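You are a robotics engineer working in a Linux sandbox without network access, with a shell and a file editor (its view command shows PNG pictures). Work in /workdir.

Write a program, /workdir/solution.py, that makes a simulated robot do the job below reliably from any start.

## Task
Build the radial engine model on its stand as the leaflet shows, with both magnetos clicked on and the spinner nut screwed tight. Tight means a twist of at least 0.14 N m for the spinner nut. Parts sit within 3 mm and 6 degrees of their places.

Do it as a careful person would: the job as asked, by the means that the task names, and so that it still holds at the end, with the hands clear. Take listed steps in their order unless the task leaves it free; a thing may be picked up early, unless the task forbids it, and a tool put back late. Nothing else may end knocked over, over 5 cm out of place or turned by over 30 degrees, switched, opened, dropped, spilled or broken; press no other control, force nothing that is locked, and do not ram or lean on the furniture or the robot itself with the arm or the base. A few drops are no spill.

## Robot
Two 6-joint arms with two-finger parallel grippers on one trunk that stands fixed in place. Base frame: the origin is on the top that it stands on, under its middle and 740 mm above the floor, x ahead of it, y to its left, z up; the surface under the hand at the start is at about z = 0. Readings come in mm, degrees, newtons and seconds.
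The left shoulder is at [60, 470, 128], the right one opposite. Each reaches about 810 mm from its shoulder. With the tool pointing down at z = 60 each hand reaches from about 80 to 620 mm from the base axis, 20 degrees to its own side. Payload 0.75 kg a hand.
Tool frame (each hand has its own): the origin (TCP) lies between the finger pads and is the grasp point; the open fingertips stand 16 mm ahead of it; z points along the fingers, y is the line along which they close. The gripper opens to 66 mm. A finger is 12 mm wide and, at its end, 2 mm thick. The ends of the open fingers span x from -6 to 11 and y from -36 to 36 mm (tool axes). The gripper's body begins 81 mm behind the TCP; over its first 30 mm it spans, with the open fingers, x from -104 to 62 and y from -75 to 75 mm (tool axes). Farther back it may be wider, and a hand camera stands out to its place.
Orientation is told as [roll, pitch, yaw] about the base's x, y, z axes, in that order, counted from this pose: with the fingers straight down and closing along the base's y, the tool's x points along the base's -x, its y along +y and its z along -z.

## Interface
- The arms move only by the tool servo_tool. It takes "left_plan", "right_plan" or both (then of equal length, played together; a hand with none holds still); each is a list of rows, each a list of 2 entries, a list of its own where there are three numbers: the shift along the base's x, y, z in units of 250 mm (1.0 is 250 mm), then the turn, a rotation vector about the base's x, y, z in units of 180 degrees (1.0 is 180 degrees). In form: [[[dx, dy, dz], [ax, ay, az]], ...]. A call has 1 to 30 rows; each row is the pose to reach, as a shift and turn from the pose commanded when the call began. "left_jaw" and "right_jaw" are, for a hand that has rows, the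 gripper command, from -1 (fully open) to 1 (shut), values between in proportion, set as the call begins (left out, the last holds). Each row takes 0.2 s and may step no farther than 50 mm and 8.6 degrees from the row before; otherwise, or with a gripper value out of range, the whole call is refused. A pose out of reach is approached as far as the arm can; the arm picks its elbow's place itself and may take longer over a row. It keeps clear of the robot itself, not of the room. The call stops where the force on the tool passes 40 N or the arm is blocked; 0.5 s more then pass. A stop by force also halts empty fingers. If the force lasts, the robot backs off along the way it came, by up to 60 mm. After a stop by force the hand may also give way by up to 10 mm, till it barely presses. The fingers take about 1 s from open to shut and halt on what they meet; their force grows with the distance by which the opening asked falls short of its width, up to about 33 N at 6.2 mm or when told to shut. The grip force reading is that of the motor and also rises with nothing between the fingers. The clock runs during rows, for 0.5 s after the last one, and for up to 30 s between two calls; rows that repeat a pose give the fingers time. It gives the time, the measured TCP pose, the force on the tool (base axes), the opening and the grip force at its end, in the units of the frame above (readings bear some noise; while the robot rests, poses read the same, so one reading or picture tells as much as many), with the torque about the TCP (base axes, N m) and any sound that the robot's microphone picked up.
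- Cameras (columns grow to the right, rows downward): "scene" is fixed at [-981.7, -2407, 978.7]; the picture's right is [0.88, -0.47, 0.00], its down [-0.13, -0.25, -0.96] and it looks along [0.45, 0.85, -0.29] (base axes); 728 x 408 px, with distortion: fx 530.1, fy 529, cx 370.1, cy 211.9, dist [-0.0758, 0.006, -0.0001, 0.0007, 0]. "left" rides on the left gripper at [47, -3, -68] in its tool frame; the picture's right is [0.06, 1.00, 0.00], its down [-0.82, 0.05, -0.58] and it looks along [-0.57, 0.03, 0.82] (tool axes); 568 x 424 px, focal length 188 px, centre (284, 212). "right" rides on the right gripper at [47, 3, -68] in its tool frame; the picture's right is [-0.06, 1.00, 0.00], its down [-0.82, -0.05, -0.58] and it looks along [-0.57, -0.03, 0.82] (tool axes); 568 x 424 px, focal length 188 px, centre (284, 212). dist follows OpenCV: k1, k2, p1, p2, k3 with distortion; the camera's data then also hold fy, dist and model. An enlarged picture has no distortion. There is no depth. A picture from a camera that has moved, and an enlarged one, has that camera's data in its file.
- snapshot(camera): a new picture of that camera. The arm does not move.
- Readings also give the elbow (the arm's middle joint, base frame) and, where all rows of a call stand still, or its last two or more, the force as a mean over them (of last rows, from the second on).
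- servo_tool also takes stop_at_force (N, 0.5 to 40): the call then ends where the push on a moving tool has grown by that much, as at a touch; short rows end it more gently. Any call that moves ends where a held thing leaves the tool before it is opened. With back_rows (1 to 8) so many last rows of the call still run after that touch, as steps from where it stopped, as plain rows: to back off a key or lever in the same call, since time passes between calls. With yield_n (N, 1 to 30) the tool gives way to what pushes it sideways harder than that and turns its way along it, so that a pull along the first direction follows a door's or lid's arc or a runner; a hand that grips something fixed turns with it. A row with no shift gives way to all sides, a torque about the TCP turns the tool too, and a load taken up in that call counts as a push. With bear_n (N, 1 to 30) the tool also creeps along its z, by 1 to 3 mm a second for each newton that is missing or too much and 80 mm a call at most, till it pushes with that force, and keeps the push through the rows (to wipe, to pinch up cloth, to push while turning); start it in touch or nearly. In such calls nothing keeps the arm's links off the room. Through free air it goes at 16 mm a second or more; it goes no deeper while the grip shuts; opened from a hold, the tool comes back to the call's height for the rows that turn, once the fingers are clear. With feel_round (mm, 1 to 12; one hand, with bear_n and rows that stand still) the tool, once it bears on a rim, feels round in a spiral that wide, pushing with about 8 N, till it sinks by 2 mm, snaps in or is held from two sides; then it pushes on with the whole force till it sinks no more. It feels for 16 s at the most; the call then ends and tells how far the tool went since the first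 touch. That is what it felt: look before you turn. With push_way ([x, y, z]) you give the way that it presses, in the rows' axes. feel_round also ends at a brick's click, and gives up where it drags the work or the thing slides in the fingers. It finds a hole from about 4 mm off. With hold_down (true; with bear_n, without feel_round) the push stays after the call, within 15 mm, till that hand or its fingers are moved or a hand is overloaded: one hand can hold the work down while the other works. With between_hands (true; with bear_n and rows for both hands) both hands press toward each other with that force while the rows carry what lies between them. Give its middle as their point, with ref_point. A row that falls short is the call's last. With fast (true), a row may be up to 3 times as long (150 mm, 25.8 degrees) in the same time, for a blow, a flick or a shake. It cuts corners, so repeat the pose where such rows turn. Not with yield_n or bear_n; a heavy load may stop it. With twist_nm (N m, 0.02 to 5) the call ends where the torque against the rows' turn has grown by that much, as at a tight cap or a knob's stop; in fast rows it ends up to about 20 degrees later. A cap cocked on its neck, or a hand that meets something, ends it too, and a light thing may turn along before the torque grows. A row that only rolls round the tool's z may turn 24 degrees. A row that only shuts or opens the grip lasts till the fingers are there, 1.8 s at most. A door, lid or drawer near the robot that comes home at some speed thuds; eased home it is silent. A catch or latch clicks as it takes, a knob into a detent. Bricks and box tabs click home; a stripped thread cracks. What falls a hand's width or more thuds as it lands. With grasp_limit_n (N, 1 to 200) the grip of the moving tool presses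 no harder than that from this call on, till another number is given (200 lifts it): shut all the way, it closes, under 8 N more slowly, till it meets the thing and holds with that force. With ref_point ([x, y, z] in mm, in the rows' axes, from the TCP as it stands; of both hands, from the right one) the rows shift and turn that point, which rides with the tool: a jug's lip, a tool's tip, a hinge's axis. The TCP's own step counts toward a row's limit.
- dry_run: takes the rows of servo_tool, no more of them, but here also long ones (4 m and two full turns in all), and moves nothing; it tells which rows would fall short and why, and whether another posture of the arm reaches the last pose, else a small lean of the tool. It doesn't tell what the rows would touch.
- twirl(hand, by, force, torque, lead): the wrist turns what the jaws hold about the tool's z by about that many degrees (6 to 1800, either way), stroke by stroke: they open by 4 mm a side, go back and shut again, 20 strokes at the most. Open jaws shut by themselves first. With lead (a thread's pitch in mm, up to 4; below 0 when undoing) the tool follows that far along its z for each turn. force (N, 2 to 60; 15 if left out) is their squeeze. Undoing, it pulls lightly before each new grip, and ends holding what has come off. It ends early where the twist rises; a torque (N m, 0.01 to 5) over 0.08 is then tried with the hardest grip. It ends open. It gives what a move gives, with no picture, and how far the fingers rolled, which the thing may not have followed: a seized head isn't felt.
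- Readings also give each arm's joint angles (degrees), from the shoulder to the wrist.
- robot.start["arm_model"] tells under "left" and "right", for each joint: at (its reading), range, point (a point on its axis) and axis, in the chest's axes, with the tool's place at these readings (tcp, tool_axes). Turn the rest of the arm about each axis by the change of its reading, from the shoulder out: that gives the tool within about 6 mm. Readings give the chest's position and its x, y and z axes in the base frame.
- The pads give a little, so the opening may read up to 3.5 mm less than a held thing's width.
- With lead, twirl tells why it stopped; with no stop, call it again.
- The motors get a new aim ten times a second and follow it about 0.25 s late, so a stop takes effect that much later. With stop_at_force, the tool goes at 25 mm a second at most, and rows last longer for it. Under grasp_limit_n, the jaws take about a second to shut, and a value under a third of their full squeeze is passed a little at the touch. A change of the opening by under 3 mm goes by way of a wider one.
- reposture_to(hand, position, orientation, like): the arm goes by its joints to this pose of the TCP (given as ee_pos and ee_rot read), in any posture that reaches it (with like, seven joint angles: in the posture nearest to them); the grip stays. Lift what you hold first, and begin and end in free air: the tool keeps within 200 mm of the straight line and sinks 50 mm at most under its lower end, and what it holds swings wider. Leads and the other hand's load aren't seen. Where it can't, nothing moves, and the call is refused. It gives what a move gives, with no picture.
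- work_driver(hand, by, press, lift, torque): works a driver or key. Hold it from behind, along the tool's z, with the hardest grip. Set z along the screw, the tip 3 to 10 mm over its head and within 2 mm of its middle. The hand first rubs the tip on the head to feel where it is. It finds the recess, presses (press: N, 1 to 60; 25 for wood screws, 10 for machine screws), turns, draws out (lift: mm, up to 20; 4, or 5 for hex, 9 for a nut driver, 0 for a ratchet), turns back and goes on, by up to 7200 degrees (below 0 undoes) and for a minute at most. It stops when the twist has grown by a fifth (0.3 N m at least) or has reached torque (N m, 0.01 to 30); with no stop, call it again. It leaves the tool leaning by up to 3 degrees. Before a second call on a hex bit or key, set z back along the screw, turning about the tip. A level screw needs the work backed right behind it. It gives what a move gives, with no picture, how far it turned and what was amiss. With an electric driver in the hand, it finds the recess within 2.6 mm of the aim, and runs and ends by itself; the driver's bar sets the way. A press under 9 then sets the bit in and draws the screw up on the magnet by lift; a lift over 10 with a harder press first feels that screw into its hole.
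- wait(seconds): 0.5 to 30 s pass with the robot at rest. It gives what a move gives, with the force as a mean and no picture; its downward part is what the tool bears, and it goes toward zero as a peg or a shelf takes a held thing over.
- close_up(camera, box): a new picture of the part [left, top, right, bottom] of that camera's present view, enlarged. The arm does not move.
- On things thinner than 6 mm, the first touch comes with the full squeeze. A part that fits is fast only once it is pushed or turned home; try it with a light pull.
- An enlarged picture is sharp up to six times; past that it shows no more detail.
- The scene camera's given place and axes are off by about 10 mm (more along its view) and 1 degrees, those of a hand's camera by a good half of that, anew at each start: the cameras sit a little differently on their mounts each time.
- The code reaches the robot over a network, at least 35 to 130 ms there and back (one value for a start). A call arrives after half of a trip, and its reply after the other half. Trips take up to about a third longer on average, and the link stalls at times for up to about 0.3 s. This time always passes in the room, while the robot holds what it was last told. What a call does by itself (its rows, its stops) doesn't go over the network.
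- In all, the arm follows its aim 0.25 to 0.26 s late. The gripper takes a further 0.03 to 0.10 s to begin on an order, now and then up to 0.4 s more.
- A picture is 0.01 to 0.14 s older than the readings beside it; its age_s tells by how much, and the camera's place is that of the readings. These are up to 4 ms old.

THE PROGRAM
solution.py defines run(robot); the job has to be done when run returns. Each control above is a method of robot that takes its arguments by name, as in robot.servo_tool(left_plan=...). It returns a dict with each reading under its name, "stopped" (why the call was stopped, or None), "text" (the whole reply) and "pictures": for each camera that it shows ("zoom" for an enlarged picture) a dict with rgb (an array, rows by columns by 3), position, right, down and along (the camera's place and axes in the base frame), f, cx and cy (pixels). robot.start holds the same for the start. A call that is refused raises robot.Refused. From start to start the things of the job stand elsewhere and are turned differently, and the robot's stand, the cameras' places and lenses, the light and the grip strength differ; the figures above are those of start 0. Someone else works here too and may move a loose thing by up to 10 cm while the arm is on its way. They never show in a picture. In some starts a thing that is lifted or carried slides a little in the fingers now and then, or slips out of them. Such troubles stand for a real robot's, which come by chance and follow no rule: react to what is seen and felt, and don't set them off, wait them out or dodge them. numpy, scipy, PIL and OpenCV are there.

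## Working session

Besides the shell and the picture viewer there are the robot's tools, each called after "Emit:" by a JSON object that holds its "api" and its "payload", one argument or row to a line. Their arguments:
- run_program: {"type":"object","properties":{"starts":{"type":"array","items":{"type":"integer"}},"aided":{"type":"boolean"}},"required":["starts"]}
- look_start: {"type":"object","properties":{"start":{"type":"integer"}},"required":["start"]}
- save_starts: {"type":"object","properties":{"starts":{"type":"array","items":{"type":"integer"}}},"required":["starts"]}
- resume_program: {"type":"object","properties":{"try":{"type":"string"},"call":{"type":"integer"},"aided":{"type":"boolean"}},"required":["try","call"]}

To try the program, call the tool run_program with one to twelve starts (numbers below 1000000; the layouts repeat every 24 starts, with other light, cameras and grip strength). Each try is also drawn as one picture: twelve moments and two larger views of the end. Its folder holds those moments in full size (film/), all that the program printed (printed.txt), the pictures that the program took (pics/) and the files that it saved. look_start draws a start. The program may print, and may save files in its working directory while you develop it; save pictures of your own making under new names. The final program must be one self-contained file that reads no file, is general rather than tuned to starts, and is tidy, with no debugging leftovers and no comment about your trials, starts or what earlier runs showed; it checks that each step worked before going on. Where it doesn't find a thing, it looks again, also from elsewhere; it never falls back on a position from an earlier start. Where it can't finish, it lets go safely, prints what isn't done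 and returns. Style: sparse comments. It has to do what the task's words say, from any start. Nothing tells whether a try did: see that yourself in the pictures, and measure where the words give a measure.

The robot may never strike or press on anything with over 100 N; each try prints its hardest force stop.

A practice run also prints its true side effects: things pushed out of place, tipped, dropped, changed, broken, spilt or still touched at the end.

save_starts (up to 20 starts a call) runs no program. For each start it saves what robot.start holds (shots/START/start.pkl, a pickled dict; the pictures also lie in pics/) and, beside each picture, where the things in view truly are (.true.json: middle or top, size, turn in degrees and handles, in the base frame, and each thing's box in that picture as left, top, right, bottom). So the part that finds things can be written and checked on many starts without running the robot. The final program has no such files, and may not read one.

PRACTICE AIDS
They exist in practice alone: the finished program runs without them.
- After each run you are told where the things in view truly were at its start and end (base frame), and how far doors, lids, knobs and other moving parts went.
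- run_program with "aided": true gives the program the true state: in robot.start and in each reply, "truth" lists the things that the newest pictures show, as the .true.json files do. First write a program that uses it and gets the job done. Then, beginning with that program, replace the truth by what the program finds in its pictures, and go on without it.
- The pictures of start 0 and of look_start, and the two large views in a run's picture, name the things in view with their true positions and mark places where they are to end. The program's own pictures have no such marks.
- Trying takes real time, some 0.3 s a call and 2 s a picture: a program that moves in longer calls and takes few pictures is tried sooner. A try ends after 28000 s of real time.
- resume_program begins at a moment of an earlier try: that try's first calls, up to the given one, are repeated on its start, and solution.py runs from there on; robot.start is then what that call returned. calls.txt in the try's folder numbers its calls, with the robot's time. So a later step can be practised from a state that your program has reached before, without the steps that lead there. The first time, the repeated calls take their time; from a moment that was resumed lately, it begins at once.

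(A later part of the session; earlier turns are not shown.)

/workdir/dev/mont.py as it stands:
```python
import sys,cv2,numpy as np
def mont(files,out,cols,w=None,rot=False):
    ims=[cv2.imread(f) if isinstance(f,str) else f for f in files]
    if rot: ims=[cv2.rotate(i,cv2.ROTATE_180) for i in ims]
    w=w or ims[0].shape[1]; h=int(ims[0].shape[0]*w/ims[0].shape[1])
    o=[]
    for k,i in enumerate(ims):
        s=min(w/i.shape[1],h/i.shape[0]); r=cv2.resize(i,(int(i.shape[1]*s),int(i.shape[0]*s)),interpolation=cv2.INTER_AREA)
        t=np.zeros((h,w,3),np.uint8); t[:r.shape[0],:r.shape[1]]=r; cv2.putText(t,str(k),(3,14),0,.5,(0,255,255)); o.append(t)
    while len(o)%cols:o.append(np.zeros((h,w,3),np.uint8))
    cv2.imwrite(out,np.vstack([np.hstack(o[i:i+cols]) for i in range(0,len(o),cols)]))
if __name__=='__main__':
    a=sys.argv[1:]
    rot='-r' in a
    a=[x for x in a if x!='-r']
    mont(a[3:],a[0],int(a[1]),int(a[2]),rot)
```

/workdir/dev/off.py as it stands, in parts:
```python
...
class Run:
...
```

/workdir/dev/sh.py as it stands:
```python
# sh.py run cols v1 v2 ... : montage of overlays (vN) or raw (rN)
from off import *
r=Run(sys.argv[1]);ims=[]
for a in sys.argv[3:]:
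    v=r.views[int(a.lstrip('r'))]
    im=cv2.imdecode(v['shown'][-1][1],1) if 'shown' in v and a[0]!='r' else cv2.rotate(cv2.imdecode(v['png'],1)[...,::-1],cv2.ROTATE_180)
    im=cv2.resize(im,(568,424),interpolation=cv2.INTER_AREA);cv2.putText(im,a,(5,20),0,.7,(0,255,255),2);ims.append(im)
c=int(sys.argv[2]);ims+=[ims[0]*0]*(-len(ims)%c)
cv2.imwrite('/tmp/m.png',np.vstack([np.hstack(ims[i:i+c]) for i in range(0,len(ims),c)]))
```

Emit:
{"api": "run_program", "payload": {
  "starts": [52,65,50,68,54,55,56,57,58,60]
}}

```text
start 52: the program ran to its end; ended at 1534 s after 786 calls; force stops 0; side effects: none; picture: runs/033_start52/film.png
truly, at the start (base frame, mm): engine stand middle [342.0, 28.0, 69.0], turned -89.0 degrees; exhaust ring middle [415.0, -224.0, 6.0], turned -93.0 degrees; engine cylinder middle [121.0, 105.0, 15.0], turned -20.0 degrees; engine cylinder middle [241.0, 381.0, 15.0], turned -71.0 degrees; engine cylinder middle [253.0, 282.0, 15.0], turned 145.0 degrees; engine cylinder middle [258.0, 192.0, 15.0], turned -167.0 degrees; engine cylinder middle [184.0, -3.0, 15.0], turned -90.0 degrees; engine cylinder middle [103.0, 250.0, 15.0], turned -105.0 degrees; engine cylinder middle [394.0, 152.0, 15.0], turned 6.0 degrees; engine cylinder middle [343.0, 270.0, 15.0], turned 73.0 degrees; engine cylinder middle [504.0, 375.0, 15.0], turned -85.0 degrees; front crankcase middle [260.0, -129.0, 15.0], turned -103.0 degrees; ignition ring middle [217.0, -279.0, 10.0], turned -44.0 degrees; gear housing middle [169.0, 214.0, 11.0], turned -123.0 degrees; brass spacer middle [599.0, -256.0, 6.0], turned -110.0 degrees; wooden propeller middle [471.0, -8.0, 7.0], turned -89.0 degrees
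truly, at the end (base frame, mm): engine stand middle [342.0, 28.0, 69.0], turned -89.0 degrees; exhaust ring middle [343.0, 29.0, 28.0], turned -63.0 degrees; engine cylinder middle [388.0, -9.0, 49.0], turned -39.0 degrees; engine cylinder middle [352.0, 86.0, 49.0], turned 80.0 degrees; engine cylinder middle [401.0, 28.0, 49.0], turned 0.0 degrees; engine cylinder middle [353.0, -30.0, 49.0], turned -79.0 degrees; engine cylinder middle [287.0, 48.0, 49.0], turned 160.0 degrees; engine cylinder middle [313.0, 78.0, 49.0], turned 121.0 degrees; engine cylinder middle [288.0, 7.0, 49.0], turned -159.0 degrees; engine cylinder middle [314.0, -24.0, 49.0], turned -119.0 degrees; engine cylinder middle [387.0, 66.0, 49.0], turned 41.0 degrees; front crankcase middle [343.0, 28.0, 67.0], turned -90.0 degrees; ignition ring middle [343.0, 29.0, 70.0], turned 90.0 degrees; gear housing middle [342.0, 28.0, 93.0], turned -120.0 degrees; brass spacer middle [343.0, 28.0, 110.0], turned -72.0 degrees; wooden propeller middle [343.0, 27.0, 123.0], turned -90.0 degrees
Setback: the cylinder is not where it was.
Setback: the cylinder is not where it was.
Setback: the cylinder is not where it was.
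Setback: the cylinder is not where it was.
Setback: the cylinder is not where it was.
Setback: the propeller does not go onto its seat.
The engine is built, and the spinner nut is tightened to about 0.23 N m.

start 65: the program ran to its end; ended at 1345 s after 678 calls; force stops 0; side effects: none; picture: runs/033_start65/film.png
truly, at the start (base frame, mm): engine stand middle [344.0, 123.0, 69.0], turned -87.0 degrees; exhaust ring middle [430.0, -80.0, 6.0], turned -90.0 degrees; engine cylinder middle [134.0, 68.0, 15.0], turned 77.0 degrees; engine cylinder middle [108.0, 338.0, 15.0], turned -74.0 degrees; engine cylinder middle [229.0, 467.0, 15.0], turned -19.0 degrees; engine cylinder middle [389.0, 266.0, 15.0], turned 0.0 degrees; engine cylinder middle [459.0, 343.0, 15.0], turned 15.0 degrees; engine cylinder middle [590.0, 457.0, 15.0], turned 174.0 degrees; engine cylinder middle [147.0, 221.0, 15.0], turned 45.0 degrees; engine cylinder middle [327.0, 536.0, 15.0], turned 142.0 degrees; engine cylinder middle [462.0, 425.0, 15.0], turned -133.0 degrees; front crankcase middle [259.0, -38.0, 15.0], turned -92.0 degrees; ignition ring middle [242.0, -152.0, 10.0], turned -92.0 degrees; gear housing middle [307.0, 311.0, 11.0], turned 118.0 degrees; brass spacer middle [630.0, -137.0, 6.0], turned 129.0 degrees; wooden propeller middle [475.0, 172.0, 7.0], turned -89.0 degrees
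truly, at the end (base frame, mm): engine stand middle [343.0, 125.0, 69.0], turned -86.0 degrees; exhaust ring middle [343.0, 124.0, 28.0], turned -57.0 degrees; engine cylinder middle [401.0, 128.0, 49.0], turned 4.0 degrees; engine cylinder middle [310.0, 174.0, 49.0], turned 124.0 degrees; engine cylinder middle [289.0, 101.0, 49.0], turned -156.0 degrees; engine cylinder middle [286.0, 141.0, 49.0], turned 164.0 degrees; engine cylinder middle [349.0, 183.0, 49.0], turned 84.0 degrees; engine cylinder middle [390.0, 90.0, 49.0], turned -36.0 degrees; engine cylinder middle [385.0, 165.0, 49.0], turned 43.0 degrees; engine cylinder middle [317.0, 72.0, 49.0], turned -116.0 degrees; engine cylinder middle [357.0, 67.0, 49.0], turned -76.0 degrees; front crankcase middle [343.0, 125.0, 67.0], turned -87.0 degrees; ignition ring middle [343.0, 124.0, 70.0], turned -86.0 degrees; gear housing middle [343.0, 125.0, 93.0], turned 89.0 degrees; wooden propeller middle [343.0, 124.0, 123.0], turned -86.0 degrees; spinner nut middle [343.0, 125.0, 145.0], turned 54.0 degrees
The engine is built, and the spinner nut is tightened to about 0.24 N m.

start 50: the program ran to its end; ended at 1668 s after 885 calls; force stops 0; side effects: none; picture: runs/033_start50/film.png
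truly, at the start (base frame, mm): engine stand middle [351.0, 71.0, 69.0], turned -93.0 degrees; exhaust ring middle [430.0, -130.0, 6.0], turned -90.0 degrees; engine cylinder middle [162.0, 162.0, 15.0], turned -67.0 degrees; engine cylinder middle [150.0, 66.0, 15.0], turned 50.0 degrees; engine cylinder middle [389.0, 545.0, 15.0], turned 157.0 degrees; engine cylinder middle [151.0, 283.0, 15.0], turned 172.0 degrees; engine cylinder middle [244.0, 246.0, 15.0], turned 18.0 degrees; engine cylinder middle [325.0, 377.0, 15.0], turned 88.0 degrees; engine cylinder middle [378.0, 279.0, 15.0], turned 12.0 degrees; engine cylinder middle [588.0, 348.0, 15.0], turned -162.0 degrees; engine cylinder middle [485.0, 257.0, 15.0], turned 124.0 degrees; front crankcase middle [167.0, -84.0, 15.0], turned -60.0 degrees; ignition ring middle [163.0, -253.0, 10.0], turned 121.0 degrees; gear housing middle [268.0, 358.0, 11.0], turned -144.0 degrees; brass spacer middle [571.0, -249.0, 6.0], turned 54.0 degrees; wooden propeller middle [487.0, 75.0, 7.0], turned -92.0 degrees
truly, at the end (base frame, mm): engine stand middle [329.0, 169.0, 69.0], turned -95.0 degrees; exhaust ring middle [329.0, 169.0, 28.0], turned -68.0 degrees; engine cylinder middle [304.0, 222.0, 49.0], turned 117.0 degrees; engine cylinder middle [272.0, 153.0, 49.0], turned -164.0 degrees; engine cylinder middle [388.0, 162.0, 49.0], turned -7.0 degrees; engine cylinder middle [378.0, 201.0, 49.0], turned 34.0 degrees; engine cylinder middle [333.0, 110.0, 49.0], turned -86.0 degrees; engine cylinder middle [344.0, 225.0, 49.0], turned 75.0 degrees; engine cylinder middle [276.0, 193.0, 49.0], turned 156.0 degrees; engine cylinder middle [370.0, 127.0, 49.0], turned -45.0 degrees; engine cylinder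 middle [295.0, 121.0, 49.0], turned -125.0 degrees; front crankcase middle [329.0, 168.0, 67.0], turned -95.0 degrees; ignition ring middle [329.0, 168.0, 70.0], turned -95.0 degrees; gear housing middle [329.0, 168.0, 93.0], turned -169.0 degrees; brass spacer middle [330.0, 168.0, 110.0], turned 45.0 degrees; wooden propeller middle [329.0, 168.0, 123.0], turned -93.0 degrees
Setback: the stand is not where it was seen.
Setback: the spinner nut is not where it was.
Setback: the spinner nut does not go onto its seat.
The engine is built, and the spinner nut is tightened to about 0.25 N m.

start 68: the program ran to its end; ended at 1341 s after 678 calls; force stops 0; side effects: none; picture: runs/033_start68/film.png
truly, at the start (base frame, mm): engine stand middle [330.0, 80.0, 69.0], turned -90.0 degrees; exhaust ring middle [421.0, -141.0, 6.0], turned -87.0 degrees; engine cylinder middle [286.0, 377.0, 15.0], turned 60.0 degrees; engine cylinder middle [381.0, 499.0, 15.0], turned 71.0 degrees; engine cylinder middle [123.0, 92.0, 15.0], turned 33.0 degrees; engine cylinder middle [314.0, 236.0, 15.0], turned -13.0 degrees; engine cylinder middle [187.0, 181.0, 15.0], turned 45.0 degrees; engine cylinder middle [247.0, 503.0, 15.0], turned -80.0 degrees; engine cylinder middle [429.0, 222.0, 15.0], turned -17.0 degrees; engine cylinder middle [420.0, 345.0, 15.0], turned -175.0 degrees; engine cylinder middle [460.0, 439.0, 15.0], turned -180.0 degrees; front crankcase middle [144.0, -7.0, 15.0], turned 5.0 degrees; ignition ring middle [218.0, -207.0, 10.0], turned -37.0 degrees; gear housing middle [149.0, 316.0, 11.0], turned 73.0 degrees; brass spacer middle [585.0, -333.0, 6.0], turned -108.0 degrees; wooden propeller middle [502.0, 153.0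, 7.0], turned -91.0 degrees
truly, at the end (base frame, mm): engine stand middle [330.0, 80.0, 69.0], turned -90.0 degrees; exhaust ring middle [330.0, 81.0, 28.0], turned -76.0 degrees; engine cylinder middle [376.0, 118.0, 49.0], turned 40.0 degrees; engine cylinder middle [275.0, 60.0, 49.0], turned -160.0 degrees; engine cylinder middle [340.0, 22.0, 49.0], turned -80.0 degrees; engine cylinder middle [275.0, 100.0, 49.0], turned 160.0 degrees; engine cylinder middle [301.0, 30.0, 49.0], turned -120.0 degrees; engine cylinder middle [341.0, 138.0, 49.0], turned 79.0 degrees; engine cylinder middle [301.0, 131.0, 49.0], turned 120.0 degrees; engine cylinder middle [375.0, 42.0, 49.0], turned -40.0 degrees; engine cylinder middle [389.0, 81.0, 49.0], turned 1.0 degrees; front crankcase middle [331.0, 80.0, 67.0], turned 90.0 degrees; ignition ring middle [331.0, 81.0, 70.0], turned 90.0 degrees; gear housing middle [331.0, 80.0, 93.0], turned 73.0 degrees; brass spacer middle [331.0, 80.0, 110.0], turned -54.0 degrees; wooden propeller middle [331.0, 80.0, 123.0], turned -90.0 degrees
The engine is built, and the spinner nut is tightened to about 0.23 N m.

start 54: the program ran to its end; ended at 1382 s after 689 calls; force stops 0; side effects: none; picture: runs/033_start54/film.png
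truly, at the start (base frame, mm): engine stand middle [280.0, 30.0, 69.0], turned -90.0 degrees; exhaust ring middle [380.0, -180.0, 6.0], turned -90.0 degrees; engine cylinder middle [218.0, 179.0, 15.0], turned 176.0 degrees; engine cylinder middle [158.0, -20.0, 15.0], turned -95.0 degrees; engine cylinder middle [126.0, 291.0, 15.0], turned -3.0 degrees; engine cylinder middle [51.0, 98.0, 15.0], turned 102.0 degrees; engine cylinder middle [265.0, 271.0, 15.0], turned -84.0 degrees; engine cylinder middle [422.0, 345.0, 15.0], turned 175.0 degrees; engine cylinder middle [335.0, 158.0, 15.0], turned 165.0 degrees; engine cylinder middle [549.0, 322.0, 15.0], turned 65.0 degrees; engine cylinder middle [419.0, 239.0, 15.0], turned 19.0 degrees; front crankcase middle [229.0, -141.0, 15.0], turned -84.0 degrees; ignition ring middle [145.0, -265.0, 10.0], turned -91.0 degrees; gear housing middle [219.0, 378.0, 11.0], turned 147.0 degrees; brass spacer middle [369.0, -294.0, 6.0], turned 15.0 degrees; wooden propeller middle [435.0, 88.0, 7.0], turned -90.0 degrees
truly, at the end (base frame, mm): engine stand middle [280.0, 32.0, 69.0], turned -90.0 degrees; exhaust ring middle [280.0, 32.0, 28.0], turned -60.0 degrees; engine cylinder middle [250.0, -18.0, 49.0], turned -120.0 degrees; engine cylinder middle [224.0, 53.0, 49.0], turned 160.0 degrees; engine cylinder middle [325.0, 70.0, 49.0], turned 39.0 degrees; engine cylinder middle [339.0, 32.0, 49.0], turned 0.0 degrees; engine cylinder middle [290.0, 90.0, 49.0], turned 79.0 degrees; engine cylinder middle [325.0, -6.0, 49.0], turned -40.0 degrees; engine cylinder middle [250.0, 84.0, 49.0], turned 120.0 degrees; engine cylinder middle [224.0, 12.0, 49.0], turned -160.0 degrees; engine cylinder middle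 [289.0, -26.0, 49.0], turned -80.0 degrees; front crankcase middle [280.0, 32.0, 67.0], turned -90.0 degrees; ignition ring middle [280.0, 32.0, 70.0], turned 90.0 degrees; gear housing middle [279.0, 32.0, 93.0], turned 109.0 degrees; brass spacer middle [280.0, 33.0, 110.0], turned 48.0 degrees; wooden propeller middle [280.0, 32.0, 123.0], turned -90.0 degrees
The engine is built, and the spinner nut is tightened to about 0.23 N m.

start 55: the program ran to its end; ended at 1333 s after 664 calls; force stops 0; side effects: none; picture: runs/033_start55/film.png
truly, at the start (base frame, mm): engine stand middle [352.0, 90.0, 69.0], turned -93.0 degrees; exhaust ring middle [427.0, -151.0, 6.0], turned -94.0 degrees; engine cylinder middle [270.0, 225.0, 15.0], turned -21.0 degrees; engine cylinder middle [320.0, 350.0, 15.0], turned -133.0 degrees; engine cylinder middle [140.0, 69.0, 15.0], turned 45.0 degrees; engine cylinder middle [489.0, 391.0, 15.0], turned 16.0 degrees; engine cylinder middle [288.0, 485.0, 15.0], turned 86.0 degrees; engine cylinder middle [163.0, 213.0, 15.0], turned 179.0 degrees; engine cylinder middle [443.0, 510.0, 15.0], turned -98.0 degrees; engine cylinder middle [439.0, 291.0, 15.0], turned -22.0 degrees; front crankcase middle [252.0, -66.0, 15.0], turned 91.0 degrees; ignition ring middle [105.0, -127.0, 10.0], turned 107.0 degrees; gear housing middle [354.0, 266.0, 11.0], turned 21.0 degrees; brass spacer middle [222.0, -327.0, 6.0], turned 50.0 degrees; wooden propeller middle [478.0, 70.0, 7.0], turned -88.0 degrees; magneto middle [549.0, -195.0, 11.0], turned -145.0 degrees
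truly, at the end (base frame, mm): engine stand middle [351.0, 92.0, 69.0], turned -93.0 degrees; exhaust ring middle [352.0, 91.0, 28.0], turned -40.0 degrees; engine cylinder middle [324.0, 144.0, 49.0], turned 118.0 degrees; engine cylinder middle [359.0, 33.0, 49.0], turned -83.0 degrees; engine cylinder middle [295.0, 74.0, 49.0], turned -163.0 degrees; engine cylinder middle [410.0, 88.0, 49.0], turned -3.0 degrees; engine cylinder middle [364.0, 149.0, 49.0], turned 77.0 degrees; engine cylinder middle [394.0, 52.0, 49.0], turned -43.0 degrees; engine cylinder middle [398.0, 127.0, 49.0], turned 37.0 degrees; engine cylinder middle [320.0, 42.0, 49.0], turned -123.0 degrees; engine cylinder middle [297.0, 114.0, 49.0], turned 158.0 degrees; front crankcase middle [351.0, 92.0, 67.0], turned 87.0 degrees; ignition ring middle [352.0, 91.0, 70.0], turned 87.0 degrees; gear housing middle [351.0, 91.0, 93.0], turned 0.0 degrees; wooden propeller middle [351.0, 91.0, 123.0], turned -92.0 degrees; magneto middle [350.0, 63.0, 79.0], turned -92.0 degrees
The engine is built, and the spinner nut is tightened to about 0.25 N m.

start 56: the program ran to its end; ended at 1398 s after 692 calls; force stops 0; side effects: none; picture: runs/033_start56/film.png
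truly, at the start (base frame, mm): engine stand middle [327.0, 184.0, 69.0], turned -89.0 degrees; exhaust ring middle [423.0, -16.0, 6.0], turned -93.0 degrees; engine cylinder middle [120.0, 224.0, 15.0], turned -29.0 degrees; engine cylinder middle [365.0, 602.0, 15.0], turned 85.0 degrees; engine cylinder middle [158.0, 313.0, 15.0], turned 29.0 degrees; engine cylinder middle [455.0, 577.0, 15.0], turned 84.0 degrees; engine cylinder middle [482.0, 367.0, 15.0], turned 118.0 degrees; engine cylinder middle [222.0, 569.0, 15.0], turned 72.0 degrees; engine cylinder middle [204.0, 391.0, 15.0], turned 15.0 degrees; engine cylinder middle [345.0, 339.0, 15.0], turned -142.0 degrees; engine cylinder middle [415.0, 496.0, 15.0], turned -24.0 degrees; front crankcase middle [104.0, 111.0, 15.0], turned 70.0 degrees; ignition ring middle [135.0, -49.0, 10.0], turned -176.0 degrees; gear housing middle [315.0, 522.0, 11.0], turned 2.0 degrees; brass spacer middle [390.0, -220.0, 6.0], turned -165.0 degrees; wooden propeller middle [465.0, 209.0, 7.0], turned -83.0 degrees
truly, at the end (base frame, mm): engine stand middle [326.0, 185.0, 69.0], turned -89.0 degrees; exhaust ring middle [327.0, 184.0, 28.0], turned -81.0 degrees; engine cylinder middle [271.0, 204.0, 49.0], turned 161.0 degrees; engine cylinder middle [337.0, 127.0, 49.0], turned -80.0 degrees; engine cylinder middle [298.0, 133.0, 49.0], turned -119.0 degrees; engine cylinder middle [336.0, 243.0, 49.0], turned 80.0 degrees; engine cylinder middle [385.0, 186.0, 49.0], turned 1.0 degrees; engine cylinder middle [271.0, 164.0, 49.0], turned -159.0 degrees; engine cylinder middle [371.0, 223.0, 49.0], turned 40.0 degrees; engine cylinder middle [372.0, 148.0, 49.0], turned -39.0 degrees; engine cylinder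 middle [297.0, 236.0, 49.0], turned 120.0 degrees; front crankcase middle [326.0, 185.0, 67.0], turned 91.0 degrees; ignition ring middle [328.0, 185.0, 70.0], turned -89.0 degrees; gear housing middle [326.0, 185.0, 93.0], turned -58.0 degrees; brass spacer middle [326.0, 185.0, 110.0], turned -91.0 degrees; wooden propeller middle [326.0, 185.0, 123.0], turned -89.0 degrees
The engine is built, and the spinner nut is tightened to about 0.25 N m.

start 57: the program ran to its end; ended at 1561 s after 762 calls; force stops 0; side effects: none; picture: runs/033_start57/film.png
truly, at the start (base frame, mm): engine stand middle [333.0, 96.0, 69.0], turned -89.0 degrees; exhaust ring middle [378.0, -119.0, 6.0], turned -92.0 degrees; engine cylinder middle [301.0, 236.0, 15.0], turned 5.0 degrees; engine cylinder middle [416.0, 373.0, 15.0], turned 100.0 degrees; engine cylinder middle [219.0, 345.0, 15.0], turned 11.0 degrees; engine cylinder middle [74.0, 222.0, 15.0], turned 42.0 degrees; engine cylinder middle [156.0, 139.0, 15.0], turned -25.0 degrees; engine cylinder middle [110.0, 333.0, 15.0], turned -34.0 degrees; engine cylinder middle [427.0, 282.0, 15.0], turned 13.0 degrees; engine cylinder middle [546.0, 365.0, 15.0], turned 161.0 degrees; engine cylinder middle [520.0, 433.0, 15.0], turned -162.0 degrees; front crankcase middle [154.0, -34.0, 15.0], turned -30.0 degrees; ignition ring middle [136.0, -233.0, 10.0], turned 64.0 degrees; gear housing middle [257.0, 415.0, 11.0], turned -124.0 degrees; brass spacer middle [437.0, -290.0, 6.0], turned 104.0 degrees; wooden propeller middle [492.0, 130.0, 7.0], turned -96.0 degrees
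truly, at the end (base frame, mm): engine stand middle [332.0, 98.0, 69.0], turned -89.0 degrees; exhaust ring middle [332.0, 98.0, 28.0], turned -89.0 degrees; engine cylinder middle [277.0, 76.0, 49.0], turned -158.0 degrees; engine cylinder middle [343.0, 40.0, 49.0], turned -79.0 degrees; engine cylinder middle [342.0, 156.0, 49.0], turned 80.0 degrees; engine cylinder middle [304.0, 46.0, 49.0], turned -118.0 degrees; engine cylinder middle [376.0, 137.0, 49.0], turned 41.0 degrees; engine cylinder middle [301.0, 148.0, 49.0], turned 121.0 degrees; engine cylinder middle [276.0, 116.0, 49.0], turned 162.0 degrees; engine cylinder middle [378.0, 61.0, 49.0], turned -39.0 degrees; engine cylinder middle [391.0, 99.0, 49.0], turned 2.0 degrees; front crankcase middle [331.0, 98.0, 67.0], turned -89.0 degrees; ignition ring middle [331.0, 99.0, 70.0], turned -89.0 degrees; gear housing middle [332.0, 98.0, 93.0], turned -166.0 degrees; brass spacer middle [332.0, 98.0, 110.0], turned 136.0 degrees; wooden propeller middle [332.0, 98.0, 123.0], turned -88.0 degrees
The engine is built, and the spinner nut is tightened to about 0.24 N m.

start 58: the program ran to its end; ended at 1220 s after 626 calls; force stops 0; side effects: none; picture: runs/033_start58/film.png
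truly, at the start (base frame, mm): engine stand middle [333.0, 63.0, 69.0], turned -89.0 degrees; exhaust ring middle [392.0, -155.0, 6.0], turned -92.0 degrees; engine cylinder middle [274.0, 208.0, 15.0], turned -16.0 degrees; engine cylinder middle [268.0, 285.0, 15.0], turned 13.0 degrees; engine cylinder middle [69.0, 258.0, 15.0], turned 20.0 degrees; engine cylinder middle [171.0, 267.0, 15.0], turned 65.0 degrees; engine cylinder middle [371.0, 328.0, 15.0], turned 33.0 degrees; engine cylinder middle [247.0, 365.0, 15.0], turned -99.0 degrees; engine cylinder middle [375.0, 453.0, 15.0], turned -24.0 degrees; engine cylinder middle [448.0, 268.0, 15.0], turned -101.0 degrees; engine cylinder middle [561.0, 352.0, 15.0], turned 61.0 degrees; front crankcase middle [126.0, 24.0, 15.0], turned -34.0 degrees; ignition ring middle [170.0, -214.0, 10.0], turned 96.0 degrees; gear housing middle [293.0, 462.0, 11.0], turned -48.0 degrees; brass spacer middle [542.0, -182.0, 6.0], turned 1.0 degrees; wooden propeller middle [489.0, 71.0, 7.0], turned -80.0 degrees
truly, at the end (base frame, mm): engine stand middle [333.0, 64.0, 69.0], turned -89.0 degrees; exhaust ring middle [332.0, 64.0, 28.0], turned -87.0 degrees; engine cylinder middle [343.0, 122.0, 49.0], turned 80.0 degrees; engine cylinder middle [303.0, 115.0, 49.0], turned 120.0 degrees; engine cylinder middle [344.0, 6.0, 49.0], turned -80.0 degrees; engine cylinder middle [392.0, 65.0, 49.0], turned 0.0 degrees; engine cylinder middle [378.0, 26.0, 49.0], turned -40.0 degrees; engine cylinder middle [278.0, 43.0, 49.0], turned -159.0 degrees; engine cylinder middle [277.0, 84.0, 49.0], turned 160.0 degrees; engine cylinder middle [305.0, 13.0, 49.0], turned -119.0 degrees; engine cylinder middle [378.0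, 102.0, 49.0], turned 40.0 degrees; front crankcase middle [333.0, 64.0, 67.0], turned -90.0 degrees; ignition ring middle [334.0, 63.0, 70.0], turned -89.0 degrees; gear housing middle [333.0, 64.0, 93.0], turned -109.0 degrees; brass spacer middle [333.0, 65.0, 110.0], turned 45.0 degrees; wooden propeller middle [333.0, 64.0, 123.0], turned -90.0 degrees
The engine is built, and the spinner nut is tightened to about 0.23 N m.

start 60: the program ran to its end; ended at 1423 s after 723 calls; force stops 0; side effects: none; picture: runs/033_start60/film.png
truly, at the start (base frame, mm): engine stand middle [318.0, 25.0, 69.0], turned -90.0 degrees; exhaust ring middle [430.0, -180.0, 6.0], turned -90.0 degrees; engine cylinder middle [384.0, 443.0, 15.0], turned -90.0 degrees; engine cylinder middle [327.0, 241.0, 15.0], turned 88.0 degrees; engine cylinder middle [115.0, 181.0, 15.0], turned -131.0 degrees; engine cylinder middle [99.0, 310.0, 15.0], turned -157.0 degrees; engine cylinder middle [178.0, 44.0, 15.0], turned -129.0 degrees; engine cylinder middle [451.0, 273.0, 15.0], turned -139.0 degrees; engine cylinder middle [397.0, 177.0, 15.0], turned 13.0 degrees; engine cylinder middle [550.0, 288.0, 15.0], turned -160.0 degrees; engine cylinder middle [470.0, 393.0, 15.0], turned 87.0 degrees; front crankcase middle [275.0, -151.0, 15.0], turned -88.0 degrees; ignition ring middle [259.0, -261.0, 10.0], turned -91.0 degrees; gear housing middle [215.0, 315.0, 11.0], turned 104.0 degrees; brass spacer middle [79.0, -188.0, 6.0], turned -134.0 degrees; wooden propeller middle [483.0, 46.0, 7.0], turned -83.0 degrees
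truly, at the end (base frame, mm): engine stand middle [318.0, 25.0, 69.0], turned -90.0 degrees; exhaust ring middle [318.0, 26.0, 28.0], turned -64.0 degrees; engine cylinder middle [289.0, -26.0, 49.0], turned -120.0 degrees; engine cylinder middle [377.0, 25.0, 49.0], turned 0.0 degrees; engine cylinder middle [329.0, 84.0, 49.0], turned 80.0 degrees; engine cylinder middle [288.0, 76.0, 49.0], turned 121.0 degrees; engine cylinder middle [263.0, 46.0, 49.0], turned 159.0 degrees; engine cylinder middle [364.0, -13.0, 49.0], turned -40.0 degrees; engine cylinder middle [263.0, 5.0, 49.0], turned -160.0 degrees; engine cylinder middle [364.0, 63.0, 49.0], turned 40.0 degrees; engine cylinder middle [329.0, -33.0, 49.0], turned -80.0 degrees; front crankcase middle [318.0, 25.0, 67.0], turned -90.0 degrees; ignition ring middle [319.0, 25.0, 70.0], turned -90.0 degrees; gear housing middle [319.0, 25.0, 93.0], turned 88.0 degrees; brass spacer middle [318.0, 26.0, 110.0], turned -178.0 degrees; wooden propeller middle [319.0, 25.0, 123.0], turned -90.0 degrees
Setback: the brass spacer is not in the fingers.
Setback: the brass spacer is not in the fingers.
The engine is built, and the spinner nut is tightened to about 0.25 N m.
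```

```bash
cd /workdir/dev; grep -B1 -A3 'cylinder is not where' ../runs/033_start52/notes.txt | grep -v settle | cut -c1-170 | head -32; echo; head -22 ../runs/033_start50/notes.txt | cut -c1-170; awk '/PICK spinner/{f=1} f' ../runs/033_start50/notes.txt | grep -v -E 'settle| turn |dry_run' | cut -c1-150 | head -64
```

```text
[c158 v43 t298]   lying cylinder 0.25 [ 0.78 -0.58 -0.31 -0.03 -0.08 -0.39]
[c158 v43 t298] TROUBLE the cylinder is not where it was
[c168 v45 t305] cylinder [(0.45, array([183.,  -4.]))]
[c168 v45 t305] PICK cylinder 1.48 right 0.00 [182.73  -4.48] 
[c170 v46 t310]   lying cylinder 0.28 [ 0.32 -0.2  -0.25 -0.02 -0.08 -0.24]
[c170 v46 t310] TROUBLE the cylinder is not where it was
[c180 v48 t318] cylinder [(0.47, array([183.,  -5.]))]
[c180 v48 t318] PICK cylinder 1.48 right 0.00 [182.67  -4.55] 
[c182 v49 t322]   lying cylinder 0.26 [ 0.26 -0.09 -0.04  0.   -0.07 -0.22]
[c182 v49 t322] TROUBLE the cylinder is not where it was
[c192 v51 t330] cylinder [(0.48, array([183.,  -5.]))]
[c192 v51 t330] PICK cylinder 1.48 right 0.00 [182.62  -4.65] 
[c194 v52 t334]   lying cylinder 0.27 [ 0.15 -0.19 -0.14  0.01 -0.07 -0.15]
[c194 v52 t334] TROUBLE the cylinder is not where it was
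[c204 v54 t342] cylinder [(0.44, array([183.,  -4.]))]
[c204 v54 t342] PICK cylinder 1.48 right 0.00 [182.79  -4.49] 
[c206 v55 t346]   lying cylinder 0.28 [ 0.18 -0.33 -0.2  -0.02 -0.09 -0.1 ]
[c206 v55 t346] TROUBLE the cylinder is not where it was
[c216 v57 t354] cylinder [(0.48, array([183.,  -4.]))]
[c216 v57 t354] PICK cylinder 1.48 right 0.00 [182.66  -4.35] 
[c218 v58 t358]   lying cylinder 0.30 [ 0.42 -0.07 -0.24  0.02 -0.08 -0.14]

[c7 v1 t7] spot [356.  76.] 0.70 569
[c9 v2 t11]   sight left 0.18 [ -2.84 -13.13  -7.09  -2.69   2.51   5.31]
[c11 v3 t14]   sight left 0.14 [-16.34   2.    32.01   2.97  -0.99 -14.63]
[c11 v3 t14] TROUBLE the stand is not where it was seen
[c17 v5 t19] spot [348. 136.] 0.74 556
[c19 v6 t23]   sight left 0.76 [-19.23   9.03 -19.11   3.14  -2.25  -0.64]
[c21 v7 t27]   sight left 0.72 [5.03 6.06 0.85 0.05 0.   0.15]
[c23 v8 t32]   sight left 0.72 [-1.18  0.91  0.4  -0.09  0.01 -0.19]
[c25 v9 t36]   sight left 0.77 [-0.1  -0.31 -0.17  0.01  0.22  0.08]
[c27 v10 t40]   sight left 0.75 [ 0.17  0.06 -0.14 -0.07 -0.1   0.01]
[c30 v11 t49]   sight right 0.71 [ 8.97 20.19 23.24  2.83  1.24 -0.35]
[c32 v12 t53]   sight right 0.73 [ 1.36 -1.94 -1.11 -0.46 -0.18  0.22]
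[c34 v13 t57]   sight right 0.74 [-0.1  -2.11 -1.06 -0.12  0.05 -0.1 ]
[c36 v14 t62]   sight right 0.75 [-0.09  0.08 -0.4   0.06 -0.03  0.09]
[c38 v15 t66]   sight right 0.73 [-0.37 -0.2  -0.53 -0.16  0.05 -0.05]
[c40 v16 t70]   sight right 0.73 [ 0.17  0.07 -0.03 -0.09 -0.06 -0.02]
[c43 v17 t80]   sight left 0.76 [-0.03  0.05  0.06  0.1   0.05  0.12]
[c43 v17 t80] misfits [1.08 1.04 0.8  2.06 1.38 0.76 0.79 0.65 1.13 1.25 0.86 0.73 1.31] 0.94
[c43 v17 t80] stand [340.86 140.16   0.    -0.    -0.   -92.7 ]
[c94 v27 t111] leaflet [532.82  77.56   0.95   0.15   0.07  -0.14] 0.83
[c94 v27 t111] wall 0.79 [639. 641.]
[c94 v27 t111] exhaust ring [(0.9, array([ 424., -135.]))]
[c626 v162 t1188] PICK spinner nut 2.38 left 1.23 [157.47 370.51] 
[c633 v163 t1197]   lying spinner nut 0.29 [-0.66  0.13 -0.25  0.   -0.   -7.9 ]
[c633 v163 t1197] TROUBLE the spinner nut is not where it was
[c644 v165 t1206] spinner nut [(0.33, array([157., 371.])), (0.18, array([171.,  -8.]))]
[c646 v166 t1211]   lying spinner nut 0.41 [ 0.25  0.02 -0.26 -0.03 -0.02 -6.69]
[c648 v167 t1214]   lying spinner nut 0.63 [ 0.1  -0.39 -0.28  0.01 -0.1  -5.54]
[c648 v167 t1214] PICK spinner nut 2.38 left 1.23 [157.15 370.7 ] 
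[c654 v168 t1221]   lying spinner nut 0.40 [-0.41 -0.1  -0.14 -0.   -0.   -4.57]
[c658 v168 t1231]   grasp [ 1.03 -0.8   2.44  0.15  0.46 -0.08] [ 0.83 -0.79  2.59  0.16  0.36 -0.08] 25.00 28.9
[c660 v169 t1233]   held spinner nut 25.00 0.70 [-0.05 -0.07 -0.96  0.17 -0.85  0.28]
[c660 v169 t1233] DELIVER 1.50 [341.34 140.11 129.4 ]
[c662 v170 t1239]   stand (0.4113296, 608) 0.68 [ 0.5  -0.31 -0.35 -0.17 -0.07  0.62]
[c665 v171 t1242]   held spinner nut 25.00 0.51 [-0.15 -0.02  0.03 -0.05 -0.62 -0.08]
[c666 v172 t1242]   stand (0.40079895, 616) 0.67 [ 0.03 -0.12 -0.46 -0.2  -0.05  0.05]
[c671 v172 t1260]   lower 4.00 [ 0.15  0.04  9.43 -0.03  0.29  0.12] [ 0.1  1.7 12.8] 25.00
[c672 v173 t1260]   held spinner nut 25.00 0.50 [ 0.23  0.06 -0.42  0.02 -0.57 -0.  ]
[c672 v173 t1260]   down spinner nut 9.93 [ 0.16  0.11  9.93 -0.04 -0.27  0.13]
[c674 v174 t1262]   held spinner nut 25.00 0.54 [-0.26  0.01  0.27 -0.02 -0.66 -0.04]
[c675 v175 t1262]   stand (0.41475528, 610) 0.68 [-3.85 -2.17 -0.62 -0.2  -0.01 -0.27]
[c679 v175 t1275]   lower 4.00 [ 0.21  0.5  10.07 -0.2   0.27 -0.25] [ 0.9  1.4 12.4] 25.00
[c680 v176 t1275]   held spinner nut 25.00 0.52 [ 0.24 -0.01 -0.32  0.15 -0.63  0.26]
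[c680 v176 t1275]   down spinner nut 10.49 [ 0.18  0.46 10.49 -0.44 -0.36 -0.43]
[c682 v177 t1278]   held spinner nut 25.00 0.58 [-0.22  0.02  0.19 -0.04 -0.7  -0.08]
[c687 v179 t1278]   stand (0.39209363, 598) 0.64 [-6.3  -1.81 -0.12  0.3   0.2  -1.54]
[c687 v179 t1278] DELIVER 1.64 [337.25 149.87 129.4 ]
[c689 v180 t1281]   stand (0.31424883, 560) 0.63 [ 0.31 -0.56 -0.77  0.3  -0.02  0.44]
[c692 v181 t1284]   held spinner nut 25.00 0.56 [ 0.01 -0.01 -0.1   0.06 -0.55  0.1 ]
[c693 v182 t1284]   stand (0.31224266, 552) 0.63 [-0.38 -0.28 -0.19  0.37  0.02  0.13]
[c695 v182 t1290]   lower 4.00 [-0.51 -1.31  9.93 -0.07  0.45 -0.12] [ 2.2 -0.6 10.7] 25.00
[c696 v183 t1290]   held spinner nut 25.00 0.45 [ 0.26  0.   -0.15  0.07  0.28  0.14]
[c696 v183 t1290]   down spinner nut 10.17 [-0.71 -1.33 10.17 -0.2   0.74 -0.21]
[c698 v184 t1292]   held spinner nut 25.00 0.54 [-0.06 -0.01  0.    0.11 -0.54  0.19]
[c703 v186 t1292]   stand (0.34837782, 543) 0.65 [-5.18 -3.95  0.09  0.47  0.24 -1.87]
[c708 v186 t1311]   lower 4.00 [ 0.88 -0.83  9.76 -0.31  0.26  0.31] [-1.1  4.9 13.4] 25.00
[c709 v187 t1311]   held spinner nut 25.00 0.61 [-0.4   0.   -0.29  0.03 -0.17  0.06]
[c709 v187 t1311]   down spinner nut 9.86 [ 1.39 -0.82  9.86 -0.37  0.09  0.27]
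[c711 v188 t1313]   held spinner nut 25.00 0.56 [-0.14 -0.01  0.2  -0.06 -0.16 -0.12]
[c712 v189 t1313]   stand (0.3194192, 551) 0.63 [-3.07 -3.64 -0.36  0.31  0.02  0.12]
[c712 v189 t1313] DELIVER 1.79 [329.36 158.73 129.4 ]
[c714 v190 t1315]   stand (0.31954488, 531) 0.63 [-0.09 -0.18 -0.08  0.37  0.    0.03]
[c717 v191 t1318]   held spinner nut 25.00 0.59 [ 0.05 -0.72  0.68  7.3   4.28 -1.07]
[c718 v192 t1318]   stand (0.30517322, 533) 0.63 [-0.17  0.49 -0.14  0.39  0.   -0.05]
[c718 v192 t1318] DELIVER 2.40 [329.68 158.96 129.4 ]
[c720 v193 t1320]   stand (0.3421961, 608) 0.65 [ 0.39  0.2  -0.3  -0.03  0.03 -0.43]
[c723 v194 t1323]   held spinner nut 25.00 0.58 [ 0.08 -0.05 -0.19 -0.3  -0.74 -0.62]
[c724 v195 t1323]   stand (0.32310453, 640) 0.63 [-0.08 -0.06 -0.04  0.14  0.08 -0.09]
[c729 v195 t1340]   lower 4.00 [-2.71 -1.55 10.55 -0.45  0.92  0.13] [ 1.5 -0.7 11.2] 25.00
[c730 v196 t1340]   held spinner nut 25.00 0.51 [-0.12  0.08 -0.02 -0.56 -1.07 -1.21]
[c730 v196 t1340]   down spinner nut 10.57 [-2.44 -1.33 10.57  0.46 -0.3   0.91]
[c732 v197 t1342]   held spinner nut 25.00 0.64 [ 0.01  0.03 -0.17 -0.51 -0.91 -1.08]
[c733 v198 t1342]   stand (0.32874, 632) 0.64 [-0.11  0.2  -0.6  -0.08  0.01  0.02]
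[c738 v198 t1360]   lower 4.00 [ 0.47  1.03  9.45 -0.11  0.34 -0.59] [-0.8  3.  11.3] 25.60
[c739 v199 t1360]   held spinner nut 25.60 0.44 [ 0.01  0.19 -1.51  0.1  -0.08  0.04]
[c739 v199 t1360]   down spinner nut 10.84 [ 1.11  1.04 10.84 -0.22  0.27 -0.59]
[c741 v200 t1362]   held spinner nut 25.10 0.60 [-0.83  0.01  0.61 -0.44 -1.44 -1.05]
[c742 v201 t1362]   stand (0.33329198, 636) 0.63 [-5.1  -4.58 -1.04 -0.17 -0.01 -0.05]
[c742 v201 t1362] TROUBLE the spinner nut does not go onto its seat
[c742 v201 t1362] DELIVER 0.50 [130.    -2.44   0.  ]
[c744 v202 t1369]   held spinner nut 25.10 0.69 [-0.01  0.02 -0.02 -0.44 -0.77 -0.98]
[c746 v202 t1373]   lower -2.00 [-1.48  0.37  1.94 -0.15 -0.05 -0.15] [ 1.7 -2.6  7.1] 25.10
[c749 v202 t1378] PICK spinner nut 1.13 left 0.00 [130.    -2.44] 
[c752 v203 t1384]   lying spinner nut 0.41 [-1.99  0.77 -0.42 -0.01 -0.05 -3.08]
[c756 v203 t1393]   grasp [-0.56  0.02 -1.5   0.31 -0.22 -0.22] [-0.52 -0.28 -0.62  0.4  -0.12 -0.12] 25.10 29.3
[c758 v204 t1395]   held spinner nut 25.10 0.61 [-0.53 -0.    0.89  0.18  1.37 -0.03]
```

```bash
cd /workdir/dev; python3 sh.py 033_start50 3 172 173 174 175 176 179; cat > /tmp/a.py <<'E'
from off import *
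r=Run('033_start50')
for c in list(range(663,688)):
    n,a,rep=r.log[c]
    if 'left_ee_pos' in rep: print(c,rep['left_ee_pos'],rep['left_ee_rot'],rep['left_force'],rep['left_wrist_torque'],rep.get('heard'))
E
PYTHONPATH=.:$PYTHONPATH python3 /tmp/a.py;  awk -F'[c ]' '$2>=666 && $2<=679' ../runs/033_start50/notes.txt | grep settle | cut -c1-70; awk -F'[c ]' '$2>=758' ../runs/033_start50/notes.txt | grep -v -E 'settle| turn ' | cut -c1-140
```

```text
663 [346.3, 145.8, 167.1] [-3.0, 18.2, 67.9] [1.9, -2.4, 2.0] [0.11, 0.06, 0.01] None
664 [345.5, 146.5, 169.0] [-3.1, 18.2, 69.0] [5.7, -4.2, 0.0] [-0.04, 0.0, -0.06] None
667 [346.4, 145.4, 154.5] [-3.2, 18.9, 68.7] [0.3, 0.1, 2.6] [0.1, 0.01, 0.02] None
668 [345.1, 144.5, 155.0] [-2.8, 19.0, 68.3] [0.0, -0.4, 2.6] [0.12, 0.0, 0.05] None
669 [343.8, 145.6, 155.4] [-2.9, 19.1, 68.4] [0.1, -0.9, 1.3] [0.09, 0.07, 0.03] None
670 [345.7, 145.3, 154.5] [-2.9, 19.1, 68.9] [1.6, -2.2, 2.0] [0.1, 0.0, 0.02] None
671 [345.7, 145.9, 150.1] [-3.0, 19.4, 68.6] [0.1, 1.7, 12.8] [0.14, 0.21, -0.01] None
673 [345.3, 145.5, 168.0] [-3.1, 18.4, 68.6] [-0.4, 0.2, -3.5] [-0.09, -0.06, -0.01] None
676 [342.0, 149.5, 153.5] [-2.8, 20.3, 68.0] [-1.2, 1.5, 1.3] [0.01, -0.09, 0.06] None
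677 [344.8, 148.2, 154.7] [-3.3, 20.3, 68.0] [1.4, -0.9, 2.0] [0.08, 0.07, 0.0] None
678 [344.0, 149.7, 155.4] [-3.1, 20.2, 68.4] [0.4, -2.3, 2.2] [0.12, 0.05, 0.01] None
679 [343.2, 150.1, 150.1] [-3.2, 20.5, 67.8] [0.9, 1.4, 12.4] [0.23, 0.26, -0.03] None
681 [344.9, 151.0, 167.9] [-2.9, 18.4, 68.5] [1.1, 1.2, -3.6] [0.03, 0.09, -0.06] None
[c666 v172 t1242]    settle [  1.19  -0.47 -14.  ] 0.99 [ 0.4  -0.75 -
[c667 v172 t1247]    settle [-0.57 -0.4   0.33] 0.39 [ 0.12 -0.02  0.0
[c668 v172 t1251]    settle [-0.3   1.29 -0.27] 0.36 [ 0.19  0.18 -0.3
[c669 v172 t1255]    settle [ 1.33  1.56 -0.67] 0.18 [ 0.17 -0.24  0.1
[c670 v172 t1258]    settle [-0.18  0.27  0.25] 0.34 [ 0.07  0.    0.0
[c675 v175 t1262]    settle [ -3.51   1.18 -13.41] 1.91 [ 1.19  0.26 -
[c676 v175 t1267]    settle [1.06 1.45 0.54] 0.31 [ 0.11 -0.05  0.19  
[c677 v175 t1271]    settle [-1.85  0.08 -0.61] 0.30 [ 0.07  0.14 -0.2
[c678 v175 t1274]    settle [-0.15 -0.29 -1.28] 0.27 [ 0.03 -0.13 -0.0
[c758 v204 t1395]   held spinner nut 25.10 0.61 [-0.53 -0.    0.89  0.18  1.37 -0.03]
[c758 v204 t1395] DELIVER 0.91 [325.91 164.24 129.4 ]
[c761 v205 t1403]   stand (0.38791886, 816) 0.62 [-0.19 -0.25 -0.26 -0.07  0.07 -0.09]
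[c764 v206 t1406]   held spinner nut 25.10 0.68 [-0.12 -0.02  0.34  0.27  0.8  -0.04]
[c765 v207 t1406]   stand (0.3803133, 828) 0.63 [-0.02  0.11 -0.35 -0.12  0.11 -0.03]
[c769 v207 t1420]   lower 4.00 [ 1.11  0.08  7.29 -0.08 -0.13  0.03] [ 0.1 -1.6 11.8] 25.10
[c770 v208 t1420]   held spinner nut 25.10 0.65 [ 0.09  0.11 -0.53  0.52  1.14 -0.12]
[c770 v208 t1420]   down spinner nut 7.81 [ 0.8   0.1   7.81 -0.61  1.01  0.12]
[c773 v208 t1433]   lower 11.98 [ 2.96 -1.12  6.55 -0.3  -0.72 -0.23] [ -5.7   7.5 -16.9] 24.90
[c774 v208 t1434]   lower 5.98 [ 2.46 -0.93  6.55 -0.29 -0.62 -0.23] [-2.6  3.4 -6.6] 24.90
[c783 v209 t1454]   propeller 3.00
[c784 v210 t1454]   stand (0.39932668, 975) 0.66 [-1.02 -1.23  0.15 -0.08 -0.04 -0.03]
[c785 v211 t1454]   seated spinner nut 0.72 [ 0.82  0.16  1.64 -0.04  0.38  0.01]
[c878 v211 t1656] TIGHT 0.08 [ 0.02  0.05  0.03 -0.01 -0.04  0.01 -0.03  0.04  0.21  0.29] 1872
[c883 v212 t1664]   seated spinner nut 0.67 [-0.89 -0.16  1.23  0.18 -0.2  -0.  ]
[c884 v213 t1664]   propeller 3.00
[c885 v213 t1668] real s 1836.04 cpu 156.03 rss 361
```

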